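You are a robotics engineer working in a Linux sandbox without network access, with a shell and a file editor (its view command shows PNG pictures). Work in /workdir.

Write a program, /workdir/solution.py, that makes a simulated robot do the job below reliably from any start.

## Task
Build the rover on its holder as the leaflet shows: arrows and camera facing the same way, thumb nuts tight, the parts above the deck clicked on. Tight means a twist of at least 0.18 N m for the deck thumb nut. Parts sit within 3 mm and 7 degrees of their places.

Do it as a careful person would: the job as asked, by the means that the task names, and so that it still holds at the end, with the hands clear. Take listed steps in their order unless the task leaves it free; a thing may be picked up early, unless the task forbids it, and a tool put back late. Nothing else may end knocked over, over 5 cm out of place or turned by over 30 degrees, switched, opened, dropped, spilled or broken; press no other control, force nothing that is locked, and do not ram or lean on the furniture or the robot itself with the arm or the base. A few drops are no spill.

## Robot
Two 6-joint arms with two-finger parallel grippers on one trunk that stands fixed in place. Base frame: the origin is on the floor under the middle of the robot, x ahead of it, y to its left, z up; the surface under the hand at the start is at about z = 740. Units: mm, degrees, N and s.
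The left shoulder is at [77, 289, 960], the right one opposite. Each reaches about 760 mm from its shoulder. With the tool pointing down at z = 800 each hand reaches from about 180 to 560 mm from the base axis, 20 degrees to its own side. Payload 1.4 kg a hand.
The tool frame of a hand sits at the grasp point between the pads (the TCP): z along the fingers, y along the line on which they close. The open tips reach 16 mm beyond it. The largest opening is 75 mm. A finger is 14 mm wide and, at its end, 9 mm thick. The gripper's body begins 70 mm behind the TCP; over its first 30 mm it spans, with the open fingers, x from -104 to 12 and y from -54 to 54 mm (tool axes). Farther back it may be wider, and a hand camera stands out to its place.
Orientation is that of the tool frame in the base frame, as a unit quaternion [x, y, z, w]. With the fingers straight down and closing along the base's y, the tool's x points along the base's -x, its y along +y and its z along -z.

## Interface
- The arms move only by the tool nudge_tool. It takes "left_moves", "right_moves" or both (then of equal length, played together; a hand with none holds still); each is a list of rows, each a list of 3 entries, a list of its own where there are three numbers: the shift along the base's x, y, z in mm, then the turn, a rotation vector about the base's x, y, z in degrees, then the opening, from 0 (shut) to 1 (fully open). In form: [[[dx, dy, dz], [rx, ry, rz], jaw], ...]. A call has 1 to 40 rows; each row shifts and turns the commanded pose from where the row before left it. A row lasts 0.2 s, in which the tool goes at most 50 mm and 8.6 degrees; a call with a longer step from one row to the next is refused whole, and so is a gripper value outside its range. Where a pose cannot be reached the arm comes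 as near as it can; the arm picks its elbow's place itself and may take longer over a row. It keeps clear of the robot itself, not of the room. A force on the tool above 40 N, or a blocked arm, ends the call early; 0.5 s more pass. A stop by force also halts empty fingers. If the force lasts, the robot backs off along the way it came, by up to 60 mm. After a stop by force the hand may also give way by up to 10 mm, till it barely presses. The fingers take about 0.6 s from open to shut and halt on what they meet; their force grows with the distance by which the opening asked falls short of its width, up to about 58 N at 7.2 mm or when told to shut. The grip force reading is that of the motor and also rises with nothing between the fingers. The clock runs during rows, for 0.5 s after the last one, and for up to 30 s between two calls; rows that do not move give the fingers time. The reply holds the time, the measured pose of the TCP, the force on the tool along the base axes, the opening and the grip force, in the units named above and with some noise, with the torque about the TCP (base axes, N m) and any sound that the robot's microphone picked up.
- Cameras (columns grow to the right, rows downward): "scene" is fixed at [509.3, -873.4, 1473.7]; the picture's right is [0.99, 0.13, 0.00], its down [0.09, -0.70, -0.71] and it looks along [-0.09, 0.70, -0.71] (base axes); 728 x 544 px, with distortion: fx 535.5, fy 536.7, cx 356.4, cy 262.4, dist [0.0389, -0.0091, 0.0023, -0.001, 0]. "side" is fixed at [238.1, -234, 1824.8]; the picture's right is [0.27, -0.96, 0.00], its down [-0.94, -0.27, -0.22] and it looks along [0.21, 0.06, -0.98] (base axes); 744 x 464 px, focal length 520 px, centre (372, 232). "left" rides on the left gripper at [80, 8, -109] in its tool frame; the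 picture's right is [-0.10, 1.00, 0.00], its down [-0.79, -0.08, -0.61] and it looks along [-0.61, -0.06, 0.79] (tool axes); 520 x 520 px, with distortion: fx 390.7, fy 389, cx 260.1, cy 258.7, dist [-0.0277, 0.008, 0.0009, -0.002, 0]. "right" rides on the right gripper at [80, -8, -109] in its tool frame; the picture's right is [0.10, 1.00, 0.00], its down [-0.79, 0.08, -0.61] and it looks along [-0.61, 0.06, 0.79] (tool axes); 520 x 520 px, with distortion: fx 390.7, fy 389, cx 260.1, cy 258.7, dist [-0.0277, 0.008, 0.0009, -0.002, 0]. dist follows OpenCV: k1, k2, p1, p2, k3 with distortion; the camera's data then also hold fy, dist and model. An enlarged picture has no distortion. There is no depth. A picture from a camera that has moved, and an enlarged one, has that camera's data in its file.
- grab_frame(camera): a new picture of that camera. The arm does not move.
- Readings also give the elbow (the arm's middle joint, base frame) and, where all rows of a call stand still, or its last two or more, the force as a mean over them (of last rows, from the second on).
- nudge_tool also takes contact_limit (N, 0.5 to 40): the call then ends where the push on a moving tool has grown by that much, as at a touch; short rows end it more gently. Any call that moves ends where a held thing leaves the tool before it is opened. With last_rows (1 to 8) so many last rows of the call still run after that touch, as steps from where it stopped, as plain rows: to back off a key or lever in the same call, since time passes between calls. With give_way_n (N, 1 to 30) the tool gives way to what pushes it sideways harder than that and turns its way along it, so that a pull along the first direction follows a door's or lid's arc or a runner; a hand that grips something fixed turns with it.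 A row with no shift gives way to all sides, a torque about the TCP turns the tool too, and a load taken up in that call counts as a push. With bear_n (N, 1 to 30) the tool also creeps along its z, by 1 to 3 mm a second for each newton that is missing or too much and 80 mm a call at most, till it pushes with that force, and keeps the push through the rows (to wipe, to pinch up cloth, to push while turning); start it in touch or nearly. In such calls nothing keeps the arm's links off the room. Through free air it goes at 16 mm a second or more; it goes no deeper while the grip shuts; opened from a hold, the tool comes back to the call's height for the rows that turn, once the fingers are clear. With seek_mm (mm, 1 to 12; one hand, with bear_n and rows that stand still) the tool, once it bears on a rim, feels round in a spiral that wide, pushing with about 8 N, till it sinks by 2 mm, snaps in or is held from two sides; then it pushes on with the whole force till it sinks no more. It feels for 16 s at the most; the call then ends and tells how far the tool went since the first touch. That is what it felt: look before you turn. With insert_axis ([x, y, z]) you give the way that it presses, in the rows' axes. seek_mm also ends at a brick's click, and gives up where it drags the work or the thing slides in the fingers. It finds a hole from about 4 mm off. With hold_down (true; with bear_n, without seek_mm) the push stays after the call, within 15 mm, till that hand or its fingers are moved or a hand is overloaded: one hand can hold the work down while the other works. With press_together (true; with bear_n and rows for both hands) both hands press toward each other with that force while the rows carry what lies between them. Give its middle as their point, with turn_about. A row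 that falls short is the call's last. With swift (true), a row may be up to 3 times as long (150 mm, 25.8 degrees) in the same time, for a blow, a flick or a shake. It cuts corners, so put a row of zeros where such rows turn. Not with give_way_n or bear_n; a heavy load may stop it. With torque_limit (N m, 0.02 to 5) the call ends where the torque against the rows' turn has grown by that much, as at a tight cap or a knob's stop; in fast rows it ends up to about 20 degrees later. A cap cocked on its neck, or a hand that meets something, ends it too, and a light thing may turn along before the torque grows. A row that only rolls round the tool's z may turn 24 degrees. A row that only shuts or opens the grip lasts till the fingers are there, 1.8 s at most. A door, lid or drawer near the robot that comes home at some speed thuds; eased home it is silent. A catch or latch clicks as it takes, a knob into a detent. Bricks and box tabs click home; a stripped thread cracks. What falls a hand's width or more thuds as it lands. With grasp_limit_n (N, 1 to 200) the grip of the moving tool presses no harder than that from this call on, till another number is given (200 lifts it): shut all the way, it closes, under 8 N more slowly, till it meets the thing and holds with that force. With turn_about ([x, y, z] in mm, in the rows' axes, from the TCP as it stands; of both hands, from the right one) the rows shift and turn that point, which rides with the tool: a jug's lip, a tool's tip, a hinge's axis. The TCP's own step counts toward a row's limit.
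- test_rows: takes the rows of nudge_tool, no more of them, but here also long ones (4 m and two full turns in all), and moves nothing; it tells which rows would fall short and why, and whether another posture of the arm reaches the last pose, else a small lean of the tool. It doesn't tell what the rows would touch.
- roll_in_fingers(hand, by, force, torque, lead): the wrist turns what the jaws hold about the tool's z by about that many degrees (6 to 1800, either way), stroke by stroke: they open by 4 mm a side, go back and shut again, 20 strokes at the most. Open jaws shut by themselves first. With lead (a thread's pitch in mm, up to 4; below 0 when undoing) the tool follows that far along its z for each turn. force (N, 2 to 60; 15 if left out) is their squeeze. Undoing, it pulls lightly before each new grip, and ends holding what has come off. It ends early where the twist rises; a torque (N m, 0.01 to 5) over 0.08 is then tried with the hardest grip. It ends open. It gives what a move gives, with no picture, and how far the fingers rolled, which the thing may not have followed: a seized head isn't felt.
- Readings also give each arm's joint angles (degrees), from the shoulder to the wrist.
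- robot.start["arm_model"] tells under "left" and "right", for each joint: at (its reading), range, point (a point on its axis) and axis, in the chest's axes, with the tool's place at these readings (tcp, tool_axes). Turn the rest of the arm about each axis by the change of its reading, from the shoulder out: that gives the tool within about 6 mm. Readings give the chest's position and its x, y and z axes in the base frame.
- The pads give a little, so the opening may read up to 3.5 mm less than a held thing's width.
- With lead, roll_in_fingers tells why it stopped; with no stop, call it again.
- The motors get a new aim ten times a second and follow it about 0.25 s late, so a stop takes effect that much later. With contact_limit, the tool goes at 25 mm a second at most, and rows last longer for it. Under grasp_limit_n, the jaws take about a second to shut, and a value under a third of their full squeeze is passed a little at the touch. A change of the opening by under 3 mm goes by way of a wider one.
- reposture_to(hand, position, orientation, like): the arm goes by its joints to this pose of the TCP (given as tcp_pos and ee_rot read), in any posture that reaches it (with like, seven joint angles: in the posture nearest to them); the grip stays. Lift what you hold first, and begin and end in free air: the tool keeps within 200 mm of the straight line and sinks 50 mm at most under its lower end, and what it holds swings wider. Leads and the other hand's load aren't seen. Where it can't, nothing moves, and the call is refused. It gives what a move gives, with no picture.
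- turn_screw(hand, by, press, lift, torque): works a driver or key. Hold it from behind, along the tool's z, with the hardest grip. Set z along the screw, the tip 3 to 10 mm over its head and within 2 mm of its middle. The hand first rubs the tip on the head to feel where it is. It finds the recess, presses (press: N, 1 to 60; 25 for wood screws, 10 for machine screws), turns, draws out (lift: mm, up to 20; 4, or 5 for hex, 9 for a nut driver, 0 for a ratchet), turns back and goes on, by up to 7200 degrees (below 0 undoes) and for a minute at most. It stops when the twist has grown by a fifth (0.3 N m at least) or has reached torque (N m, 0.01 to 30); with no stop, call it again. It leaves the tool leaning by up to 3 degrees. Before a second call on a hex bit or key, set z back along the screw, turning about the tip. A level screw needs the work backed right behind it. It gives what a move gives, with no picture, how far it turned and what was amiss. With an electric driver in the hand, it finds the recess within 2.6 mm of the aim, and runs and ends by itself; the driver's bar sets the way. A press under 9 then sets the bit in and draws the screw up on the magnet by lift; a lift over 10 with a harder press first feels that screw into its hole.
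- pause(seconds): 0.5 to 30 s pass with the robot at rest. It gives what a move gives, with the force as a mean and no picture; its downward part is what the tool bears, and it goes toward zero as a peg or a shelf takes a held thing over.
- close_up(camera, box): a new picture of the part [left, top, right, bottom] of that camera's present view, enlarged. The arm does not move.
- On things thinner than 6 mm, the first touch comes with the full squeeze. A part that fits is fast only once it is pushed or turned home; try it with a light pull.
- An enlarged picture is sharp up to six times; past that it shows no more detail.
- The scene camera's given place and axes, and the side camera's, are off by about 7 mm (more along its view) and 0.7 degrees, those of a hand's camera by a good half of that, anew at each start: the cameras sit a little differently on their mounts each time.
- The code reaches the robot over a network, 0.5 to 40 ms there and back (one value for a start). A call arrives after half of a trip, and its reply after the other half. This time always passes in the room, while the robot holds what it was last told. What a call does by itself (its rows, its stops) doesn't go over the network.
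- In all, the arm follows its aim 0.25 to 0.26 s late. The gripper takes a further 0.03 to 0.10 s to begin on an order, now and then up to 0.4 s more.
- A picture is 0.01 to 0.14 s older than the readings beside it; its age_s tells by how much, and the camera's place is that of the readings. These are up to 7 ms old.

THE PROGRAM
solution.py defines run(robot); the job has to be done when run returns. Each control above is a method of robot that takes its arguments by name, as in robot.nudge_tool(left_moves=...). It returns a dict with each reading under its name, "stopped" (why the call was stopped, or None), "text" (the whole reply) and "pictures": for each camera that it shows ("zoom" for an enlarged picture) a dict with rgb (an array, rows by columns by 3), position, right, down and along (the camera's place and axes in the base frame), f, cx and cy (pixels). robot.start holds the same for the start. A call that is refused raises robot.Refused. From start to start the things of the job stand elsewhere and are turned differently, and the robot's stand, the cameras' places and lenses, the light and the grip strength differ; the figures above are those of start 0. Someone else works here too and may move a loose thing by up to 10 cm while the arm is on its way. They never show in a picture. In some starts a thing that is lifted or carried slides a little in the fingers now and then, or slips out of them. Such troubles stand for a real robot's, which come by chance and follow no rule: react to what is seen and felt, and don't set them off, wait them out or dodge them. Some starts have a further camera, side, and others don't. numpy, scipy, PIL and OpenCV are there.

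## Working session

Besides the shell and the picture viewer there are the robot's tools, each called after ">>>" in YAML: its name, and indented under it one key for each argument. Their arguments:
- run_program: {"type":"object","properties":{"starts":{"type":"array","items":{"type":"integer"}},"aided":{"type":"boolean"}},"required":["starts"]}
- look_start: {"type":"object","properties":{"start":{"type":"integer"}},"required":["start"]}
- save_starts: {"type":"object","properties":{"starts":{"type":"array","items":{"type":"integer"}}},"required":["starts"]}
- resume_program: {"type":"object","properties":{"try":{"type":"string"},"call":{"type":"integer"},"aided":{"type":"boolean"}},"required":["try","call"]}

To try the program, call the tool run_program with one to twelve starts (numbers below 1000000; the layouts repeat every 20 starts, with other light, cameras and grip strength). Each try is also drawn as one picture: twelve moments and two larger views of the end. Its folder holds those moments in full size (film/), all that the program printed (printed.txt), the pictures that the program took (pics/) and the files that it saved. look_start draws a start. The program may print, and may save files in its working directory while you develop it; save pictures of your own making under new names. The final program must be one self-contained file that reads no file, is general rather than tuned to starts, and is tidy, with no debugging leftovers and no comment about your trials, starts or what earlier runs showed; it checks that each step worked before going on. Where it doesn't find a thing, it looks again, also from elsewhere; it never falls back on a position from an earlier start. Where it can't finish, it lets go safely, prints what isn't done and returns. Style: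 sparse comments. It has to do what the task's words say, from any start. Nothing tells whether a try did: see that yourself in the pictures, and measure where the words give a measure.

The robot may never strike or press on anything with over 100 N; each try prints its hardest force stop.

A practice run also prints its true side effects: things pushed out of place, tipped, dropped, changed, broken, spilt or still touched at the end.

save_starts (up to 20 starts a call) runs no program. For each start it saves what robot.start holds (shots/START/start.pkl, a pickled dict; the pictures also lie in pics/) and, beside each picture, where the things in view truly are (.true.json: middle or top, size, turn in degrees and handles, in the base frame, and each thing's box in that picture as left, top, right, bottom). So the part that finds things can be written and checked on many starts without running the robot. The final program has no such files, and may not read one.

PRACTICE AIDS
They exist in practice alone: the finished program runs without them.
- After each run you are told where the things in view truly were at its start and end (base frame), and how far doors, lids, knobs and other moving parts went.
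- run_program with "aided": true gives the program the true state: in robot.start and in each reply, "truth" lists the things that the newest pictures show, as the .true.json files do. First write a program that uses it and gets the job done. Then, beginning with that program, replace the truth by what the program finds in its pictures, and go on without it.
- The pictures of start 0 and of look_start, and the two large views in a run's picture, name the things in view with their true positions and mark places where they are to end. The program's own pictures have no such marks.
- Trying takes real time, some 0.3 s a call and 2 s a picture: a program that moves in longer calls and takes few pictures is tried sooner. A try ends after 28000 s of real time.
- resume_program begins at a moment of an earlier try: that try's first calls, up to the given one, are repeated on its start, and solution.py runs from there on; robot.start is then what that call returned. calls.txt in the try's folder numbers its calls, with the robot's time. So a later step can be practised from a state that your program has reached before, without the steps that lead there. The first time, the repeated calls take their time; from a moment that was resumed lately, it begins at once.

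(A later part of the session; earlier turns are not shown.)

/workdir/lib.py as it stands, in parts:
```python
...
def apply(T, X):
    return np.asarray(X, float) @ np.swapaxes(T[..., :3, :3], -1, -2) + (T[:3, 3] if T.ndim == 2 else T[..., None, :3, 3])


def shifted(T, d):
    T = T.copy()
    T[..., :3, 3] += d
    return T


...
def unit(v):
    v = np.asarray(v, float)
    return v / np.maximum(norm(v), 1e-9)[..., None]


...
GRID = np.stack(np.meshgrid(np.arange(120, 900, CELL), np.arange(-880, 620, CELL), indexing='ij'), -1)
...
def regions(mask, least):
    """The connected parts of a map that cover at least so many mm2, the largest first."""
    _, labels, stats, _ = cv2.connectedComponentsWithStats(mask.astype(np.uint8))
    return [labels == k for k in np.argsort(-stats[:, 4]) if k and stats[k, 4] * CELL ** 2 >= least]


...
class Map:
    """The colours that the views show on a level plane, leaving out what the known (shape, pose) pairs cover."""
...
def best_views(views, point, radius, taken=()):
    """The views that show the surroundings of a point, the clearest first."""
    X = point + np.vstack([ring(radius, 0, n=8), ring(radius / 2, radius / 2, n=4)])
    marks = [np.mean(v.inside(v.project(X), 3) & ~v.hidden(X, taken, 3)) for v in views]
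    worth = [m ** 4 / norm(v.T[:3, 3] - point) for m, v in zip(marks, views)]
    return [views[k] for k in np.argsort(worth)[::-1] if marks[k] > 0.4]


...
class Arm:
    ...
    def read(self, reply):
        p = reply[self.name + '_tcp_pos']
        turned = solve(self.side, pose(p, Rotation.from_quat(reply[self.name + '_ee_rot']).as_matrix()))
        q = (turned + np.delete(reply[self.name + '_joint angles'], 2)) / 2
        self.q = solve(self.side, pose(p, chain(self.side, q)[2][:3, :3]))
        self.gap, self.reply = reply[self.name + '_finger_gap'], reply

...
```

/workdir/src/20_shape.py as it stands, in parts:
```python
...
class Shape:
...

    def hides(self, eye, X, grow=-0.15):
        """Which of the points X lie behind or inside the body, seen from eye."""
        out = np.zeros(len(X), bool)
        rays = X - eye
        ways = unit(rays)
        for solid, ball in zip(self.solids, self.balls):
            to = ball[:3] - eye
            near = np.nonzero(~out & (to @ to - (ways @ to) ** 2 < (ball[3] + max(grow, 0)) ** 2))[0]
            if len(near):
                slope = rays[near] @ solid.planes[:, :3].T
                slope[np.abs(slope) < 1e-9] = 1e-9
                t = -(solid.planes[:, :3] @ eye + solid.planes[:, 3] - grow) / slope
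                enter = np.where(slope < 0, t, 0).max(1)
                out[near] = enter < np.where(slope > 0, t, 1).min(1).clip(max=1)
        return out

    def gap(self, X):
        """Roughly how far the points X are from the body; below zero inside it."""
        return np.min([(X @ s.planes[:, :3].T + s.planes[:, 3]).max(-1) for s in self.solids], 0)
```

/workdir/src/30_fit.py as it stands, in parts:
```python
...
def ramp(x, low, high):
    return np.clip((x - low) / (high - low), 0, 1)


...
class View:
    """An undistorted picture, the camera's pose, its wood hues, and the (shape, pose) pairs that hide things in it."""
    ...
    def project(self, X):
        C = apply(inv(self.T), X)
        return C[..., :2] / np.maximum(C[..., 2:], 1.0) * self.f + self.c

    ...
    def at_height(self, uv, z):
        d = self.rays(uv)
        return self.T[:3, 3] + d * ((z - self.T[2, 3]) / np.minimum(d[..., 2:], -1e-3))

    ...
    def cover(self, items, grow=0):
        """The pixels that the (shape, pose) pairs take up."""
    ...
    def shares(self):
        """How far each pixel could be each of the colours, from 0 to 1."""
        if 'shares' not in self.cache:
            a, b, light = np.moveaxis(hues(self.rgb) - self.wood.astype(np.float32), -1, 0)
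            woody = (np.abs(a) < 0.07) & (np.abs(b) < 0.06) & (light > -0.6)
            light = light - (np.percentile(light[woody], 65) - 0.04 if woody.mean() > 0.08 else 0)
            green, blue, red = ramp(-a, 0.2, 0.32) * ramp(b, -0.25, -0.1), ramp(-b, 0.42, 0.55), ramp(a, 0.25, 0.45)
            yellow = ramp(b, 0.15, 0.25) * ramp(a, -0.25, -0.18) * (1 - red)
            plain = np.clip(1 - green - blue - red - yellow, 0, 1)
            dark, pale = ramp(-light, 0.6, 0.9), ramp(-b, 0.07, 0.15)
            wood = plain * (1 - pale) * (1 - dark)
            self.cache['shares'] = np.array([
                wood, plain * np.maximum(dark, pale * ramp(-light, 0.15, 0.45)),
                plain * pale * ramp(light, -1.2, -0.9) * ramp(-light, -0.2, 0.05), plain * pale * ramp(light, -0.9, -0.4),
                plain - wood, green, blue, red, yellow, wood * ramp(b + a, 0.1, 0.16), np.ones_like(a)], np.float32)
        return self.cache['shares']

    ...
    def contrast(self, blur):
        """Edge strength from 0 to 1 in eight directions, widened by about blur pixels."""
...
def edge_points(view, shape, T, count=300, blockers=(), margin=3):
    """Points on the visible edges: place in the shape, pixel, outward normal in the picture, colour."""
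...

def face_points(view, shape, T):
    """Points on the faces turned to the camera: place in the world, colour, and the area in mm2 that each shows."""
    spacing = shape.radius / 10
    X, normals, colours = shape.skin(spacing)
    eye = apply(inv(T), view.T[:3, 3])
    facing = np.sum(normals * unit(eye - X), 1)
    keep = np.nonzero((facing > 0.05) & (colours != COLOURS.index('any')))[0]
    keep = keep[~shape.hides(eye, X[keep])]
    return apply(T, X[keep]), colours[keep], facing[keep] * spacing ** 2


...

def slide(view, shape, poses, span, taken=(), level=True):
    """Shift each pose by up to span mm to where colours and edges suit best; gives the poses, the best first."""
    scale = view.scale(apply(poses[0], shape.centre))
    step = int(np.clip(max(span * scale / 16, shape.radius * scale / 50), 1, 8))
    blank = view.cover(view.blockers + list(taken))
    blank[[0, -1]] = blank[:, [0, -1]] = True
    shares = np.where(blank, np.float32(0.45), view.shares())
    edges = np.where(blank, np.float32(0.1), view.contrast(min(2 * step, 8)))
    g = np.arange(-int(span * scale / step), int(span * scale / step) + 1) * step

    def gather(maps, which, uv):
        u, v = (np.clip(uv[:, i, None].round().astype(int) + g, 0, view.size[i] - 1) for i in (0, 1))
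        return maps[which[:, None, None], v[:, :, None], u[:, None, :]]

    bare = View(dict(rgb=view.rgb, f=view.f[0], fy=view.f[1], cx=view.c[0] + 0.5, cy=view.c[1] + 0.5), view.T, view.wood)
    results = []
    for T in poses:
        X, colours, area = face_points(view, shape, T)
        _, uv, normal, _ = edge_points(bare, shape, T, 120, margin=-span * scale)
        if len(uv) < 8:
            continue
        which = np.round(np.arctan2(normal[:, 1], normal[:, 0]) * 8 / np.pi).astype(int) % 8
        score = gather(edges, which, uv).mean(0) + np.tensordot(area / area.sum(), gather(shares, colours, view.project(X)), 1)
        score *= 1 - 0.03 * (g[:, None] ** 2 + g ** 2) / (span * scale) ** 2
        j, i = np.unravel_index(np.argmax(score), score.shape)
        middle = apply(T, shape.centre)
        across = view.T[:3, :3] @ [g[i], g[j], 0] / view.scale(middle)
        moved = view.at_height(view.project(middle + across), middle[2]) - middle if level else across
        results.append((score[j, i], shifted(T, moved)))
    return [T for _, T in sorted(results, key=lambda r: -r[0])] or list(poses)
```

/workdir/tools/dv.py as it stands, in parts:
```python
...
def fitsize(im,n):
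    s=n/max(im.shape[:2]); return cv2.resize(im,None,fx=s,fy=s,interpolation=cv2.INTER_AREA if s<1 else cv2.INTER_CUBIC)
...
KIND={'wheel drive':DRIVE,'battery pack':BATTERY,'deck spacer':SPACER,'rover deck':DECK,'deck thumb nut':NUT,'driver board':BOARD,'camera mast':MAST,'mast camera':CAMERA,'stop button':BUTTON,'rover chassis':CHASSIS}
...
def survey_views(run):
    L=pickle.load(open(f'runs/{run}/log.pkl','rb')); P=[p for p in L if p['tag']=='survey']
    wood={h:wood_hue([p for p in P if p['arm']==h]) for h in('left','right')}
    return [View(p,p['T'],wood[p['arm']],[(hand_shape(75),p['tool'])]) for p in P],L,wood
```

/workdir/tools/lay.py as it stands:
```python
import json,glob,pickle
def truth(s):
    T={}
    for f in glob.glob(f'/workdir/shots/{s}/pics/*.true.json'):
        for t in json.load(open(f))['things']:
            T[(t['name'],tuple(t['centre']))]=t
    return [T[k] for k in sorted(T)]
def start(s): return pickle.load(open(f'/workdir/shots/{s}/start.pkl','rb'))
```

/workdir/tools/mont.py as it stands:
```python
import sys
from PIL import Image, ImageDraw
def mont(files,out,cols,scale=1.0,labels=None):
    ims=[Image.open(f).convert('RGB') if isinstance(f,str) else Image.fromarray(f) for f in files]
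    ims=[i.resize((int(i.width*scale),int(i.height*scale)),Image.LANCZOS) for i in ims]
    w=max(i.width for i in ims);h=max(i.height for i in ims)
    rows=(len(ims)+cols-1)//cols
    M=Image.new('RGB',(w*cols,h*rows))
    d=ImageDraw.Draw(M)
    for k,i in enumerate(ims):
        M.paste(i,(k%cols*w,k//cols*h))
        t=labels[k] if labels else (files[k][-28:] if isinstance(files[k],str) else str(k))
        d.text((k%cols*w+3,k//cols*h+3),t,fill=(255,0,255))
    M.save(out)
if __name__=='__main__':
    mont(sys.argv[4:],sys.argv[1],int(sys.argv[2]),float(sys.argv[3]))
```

View /workdir/start0/pics/000_scene.png

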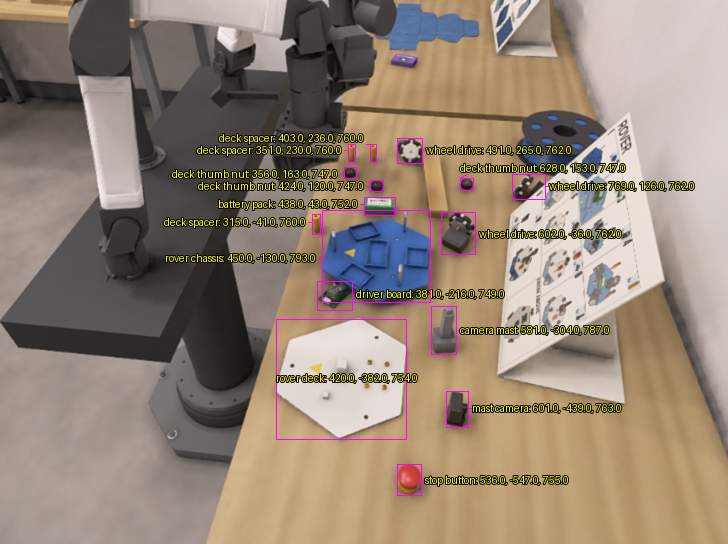

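View /workdir/start0/pics/000_side.png

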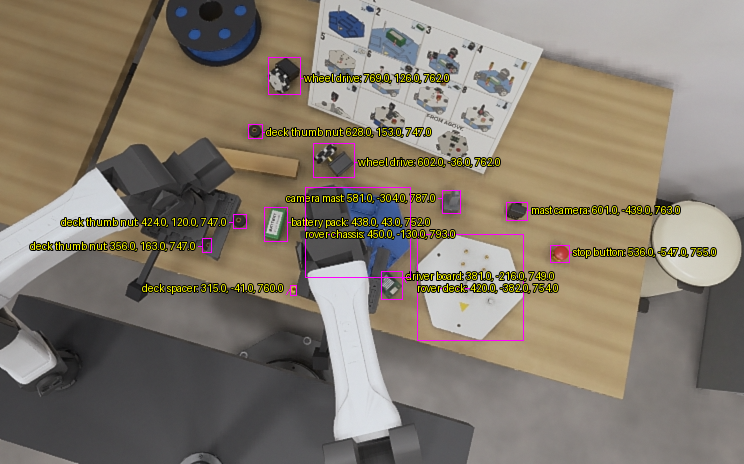

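```bash
cd /workdir && python3 - <<'E'
import re
s=open('src/30_fit.py').read()
a=s.index("def slide(")
s=s[:a]+'''def slide(view, shape, poses, span, taken=(), level=True):
    """Shift each pose by up to span mm to where colours and edges suit best; gives the poses, the best first."""
    scale = view.scale(apply(poses[0], shape.centre))
    step = int(np.clip(max(span * scale / 16, shape.radius * scale / 50), 1, 8))
    n = max(1, int(span * scale / step))
    g = np.arange(-n, n + 1) * step
    blank = view.cover(view.blockers + list(taken))[::step, ::step]

    def windows(maps, unknown):
        maps = np.pad(np.where(blank, np.float32(unknown), maps[:, ::step, ::step]),
                      [(0, 0)] + [(2 * n + 1, 2 * n + 1)] * 2, constant_values=unknown)
        return np.lib.stride_tricks.sliding_window_view(maps, (2 * n + 1,) * 2, (1, 2))

    def gather(maps, which, uv, weights):
        u, v = np.clip(np.round(uv / step).astype(int) + n + 1, 0, np.array(maps.shape[2:0:-1]) - 1).T
        return np.einsum('i,ijk->jk', (weights / weights.sum()).astype(np.float32), maps[which, v, u])

    shares, edges = windows(view.shares(), 0.45), windows(view.contrast(min(2 * step, 8)), 0.1)
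    bare = View(dict(rgb=view.rgb, f=view.f[0], fy=view.f[1], cx=view.c[0] + 0.5, cy=view.c[1] + 0.5), view.T, view.wood)
    results = []
    for T in poses:
        X, colours, area = face_points(view, shape, T, 7)
        _, uv, normal, _ = edge_points(bare, shape, T, 100, margin=-span * scale)
        if len(uv) < 8 or not len(X):
            continue
        which = np.round(np.arctan2(normal[:, 1], normal[:, 0]) * 8 / np.pi).astype(int) % 8
        score = gather(edges, which, uv, np.ones(len(uv))) + gather(shares, colours, view.project(X), area)
        score *= 1 - 0.03 * (g[:, None] ** 2 + g ** 2) / (span * scale) ** 2
        j, i = np.unravel_index(np.argmax(score), score.shape)
        middle = apply(T, shape.centre)
        across = view.T[:3, :3] @ [g[i], g[j], 0] / view.scale(middle)
        moved = view.at_height(view.project(middle + across), middle[2]) - middle if level else across
        results.append((score[j, i], shifted(T, moved)))
    return [T for _, T in sorted(results, key=lambda r: -r[0])] or list(poses)


'''
s=s.replace('''def face_points(view, shape, T):''','''def face_points(view, shape, T, fineness=10):''').replace("shape.radius / 10","shape.radius / fineness")
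s=s.replace("plain * pale * ramp(light, -0.9, -0.4),","plain * pale * ramp(light, -1.05, -0.65),")
open('src/30_fit.py','w').write(s)
s=open('src/20_shape.py').read()
a=s.index("    def hides("); b=s.index("    def gap(")
s=s[:a]+'''    def hides(self, eye, X, grow=-0.15):
        """Which of the points X lie behind or inside the body, seen from eye."""
        rays, to = X - eye, self.balls[:, :3] - eye
        near = np.sum(to * to, 1)[:, None] - (to @ unit(rays).T) ** 2 < (self.balls[:, 3:] + max(grow, 0)) ** 2
        out = np.zeros(len(X), bool)
        for k in np.nonzero(near.any(1))[0]:
            planes, which = self.solids[k].planes, np.nonzero(near[k] & ~out)[0]
            room = grow - planes[:, :3] @ eye - planes[:, 3]
            rate = (planes[:, :3] / (room[:, None] + 1e-9)) @ rays[which].T
            enter = rate[room < 0].min(0, initial=np.inf)
            out[which] = (enter > 1) & (enter > rate[room >= 0].max(0, initial=0))
        return out

'''+s[b:]
open('src/20_shape.py','w').write(s)
E
time ./py dev/ident.py
```

```text
0 43 ['driver board err [1.0, 1.0, -1.0, 0.0, 0.0, -180.0] 0.75 0.80'] MISSED [] rej [('camer', [371.0, 480.0], 0.4300000071525574, 0.59), ('camer', [530.0, 266.0], 0.699999988079071, 0.94)]
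1 37 [] MISSED [] rej []
2 34 ['chassis err [1.0, 0.0, 0.0, 0.0, -0.0, 0.0] 0.58 0.98', 'wheel drive err [0.0, 4.0, -3.0, 1.0, 0.0, -0.0] 0.65 0.89', 'driver board err [-3.0, -1.0, -1.0, -0.0, 0.0, 180.0] 0.77 0.76'] MISSED [] rej []
3 38 ['FALSE chassis [ 401. -229.  793.] 0.63 0.99', 'FALSE camera [535. 382. 762.] 0.52 0.98', 'wheel drive err [0.0, 1.0, 13.0, -28.0, -26.0, 4.0] 0.59 0.86', 'thumb nut err [-6.0, -0.0, -3.0, -0.0, 0.0, -4.0] 0.70 0.82', 'thumb nut err [3.0, 3.0, -3.0, -1.0, 0.0, -131.0] 0.68 0.88'] MISSED [] rej [('camer', [719.0, 380.0], 0.4699999988079071, 0.97), ('mast', [665.0, -350.0], 0.3700000047683716, 0.78), ('thumb', [380.0, -134.0], 0.2800000011920929, 0.97), ('camer', [847.0, 326.0], 0.3100000023841858, 0.92)]
4 31 [] MISSED [('driver board', [215.0, -429.0, 749.0])] rej [('mast', [421.0, 250.0], 0.28999999165534973, 0.99), ('drive', [216.0, -411.0], 0.6899999976158142, 0.69), ('camer', [173.0, -15.0], 0.3799999952316284, 0.85), ('thumb', [383.0, -83.0], 0.6600000262260437, 0.91)]
5 36 ['wheel drive err [-2.0, -3.0, -2.0, -12.0, 4.0, -0.0] 0.81 0.92'] MISSED [] rej []
7 36 [] MISSED [] rej [('thumb', [383.0, 480.0], 0.36000001430511475, 0.75)]
8 26 [] MISSED [] rej [('camer', [572.0, 384.0], 0.5, 0.98)]
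9 20 ['driver board err [-1.0, -1.0, -2.0, -0.0, -0.0, -1.0] 0.71 0.76'] MISSED [] rej [('thumb', [484.0, -25.0], 0.38999998569488525, 0.95)]
real	5m4.092s
user	4m52.252s
sys	0m3.512s
```

```bash
cd /workdir && cat > /tmp/t.py <<'E'
from dv import *
from lay import truth
ims=[]
for s in (0,3,5,9):
    V,L,wood=survey_views(f'015_start{s}'); tr=truth(s)
    t=[t for t in tr if 'rest' in t['name']]
    if s==0: print([ (t['name'],t['centre'],t['size']) for t in tr if t['name'] not in KIND])
    m=Map(V,[],755)
    sl=np.s_[40:230,230:440]
    ims+=[cv2.resize(np.dstack([m.share['beech'],m.share['wood']*.5,m.share['yellow']])[sl][::-1,::-1]*255,None,fx=2,fy=2).astype('u1')]
    r=regions(m.share['beech']>.3,200); 
    v=best_views(V,np.r_[GRID[r[0]].mean(0),750],60)[0]; ims+=[fitsize(v.rgb,400)]
    print(s,[(GRID[x].mean(0).round(),x.sum()*9) for x in r])
mont(ims,'v/a.png',4)
E
./py /tmp/t.py
```

```text
[]
0 [(array([539., 149.]), np.int64(6669)), (array([397., 494.]), np.int64(1260)), (array([494., 458.]), np.int64(891)), (array([334., 459.]), np.int64(342)), (array([553., 464.]), np.int64(297))]
3 [(array([548.,  52.]), np.int64(8316)), (array([283., 377.]), np.int64(1863))]
5 [(array([617., 133.]), np.int64(8892)), (array([539., 458.]), np.int64(3510)), (array([393., 492.]), np.int64(1260)), (array([312., 464.]), np.int64(414))]
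9 [(array([623., 104.]), np.int64(7524)), (array([410., 492.]), np.int64(918)), (array([341., 468.]), np.int64(459)), (array([499., 468.]), np.int64(387)), (array([606., 472.]), np.int64(279))]
```

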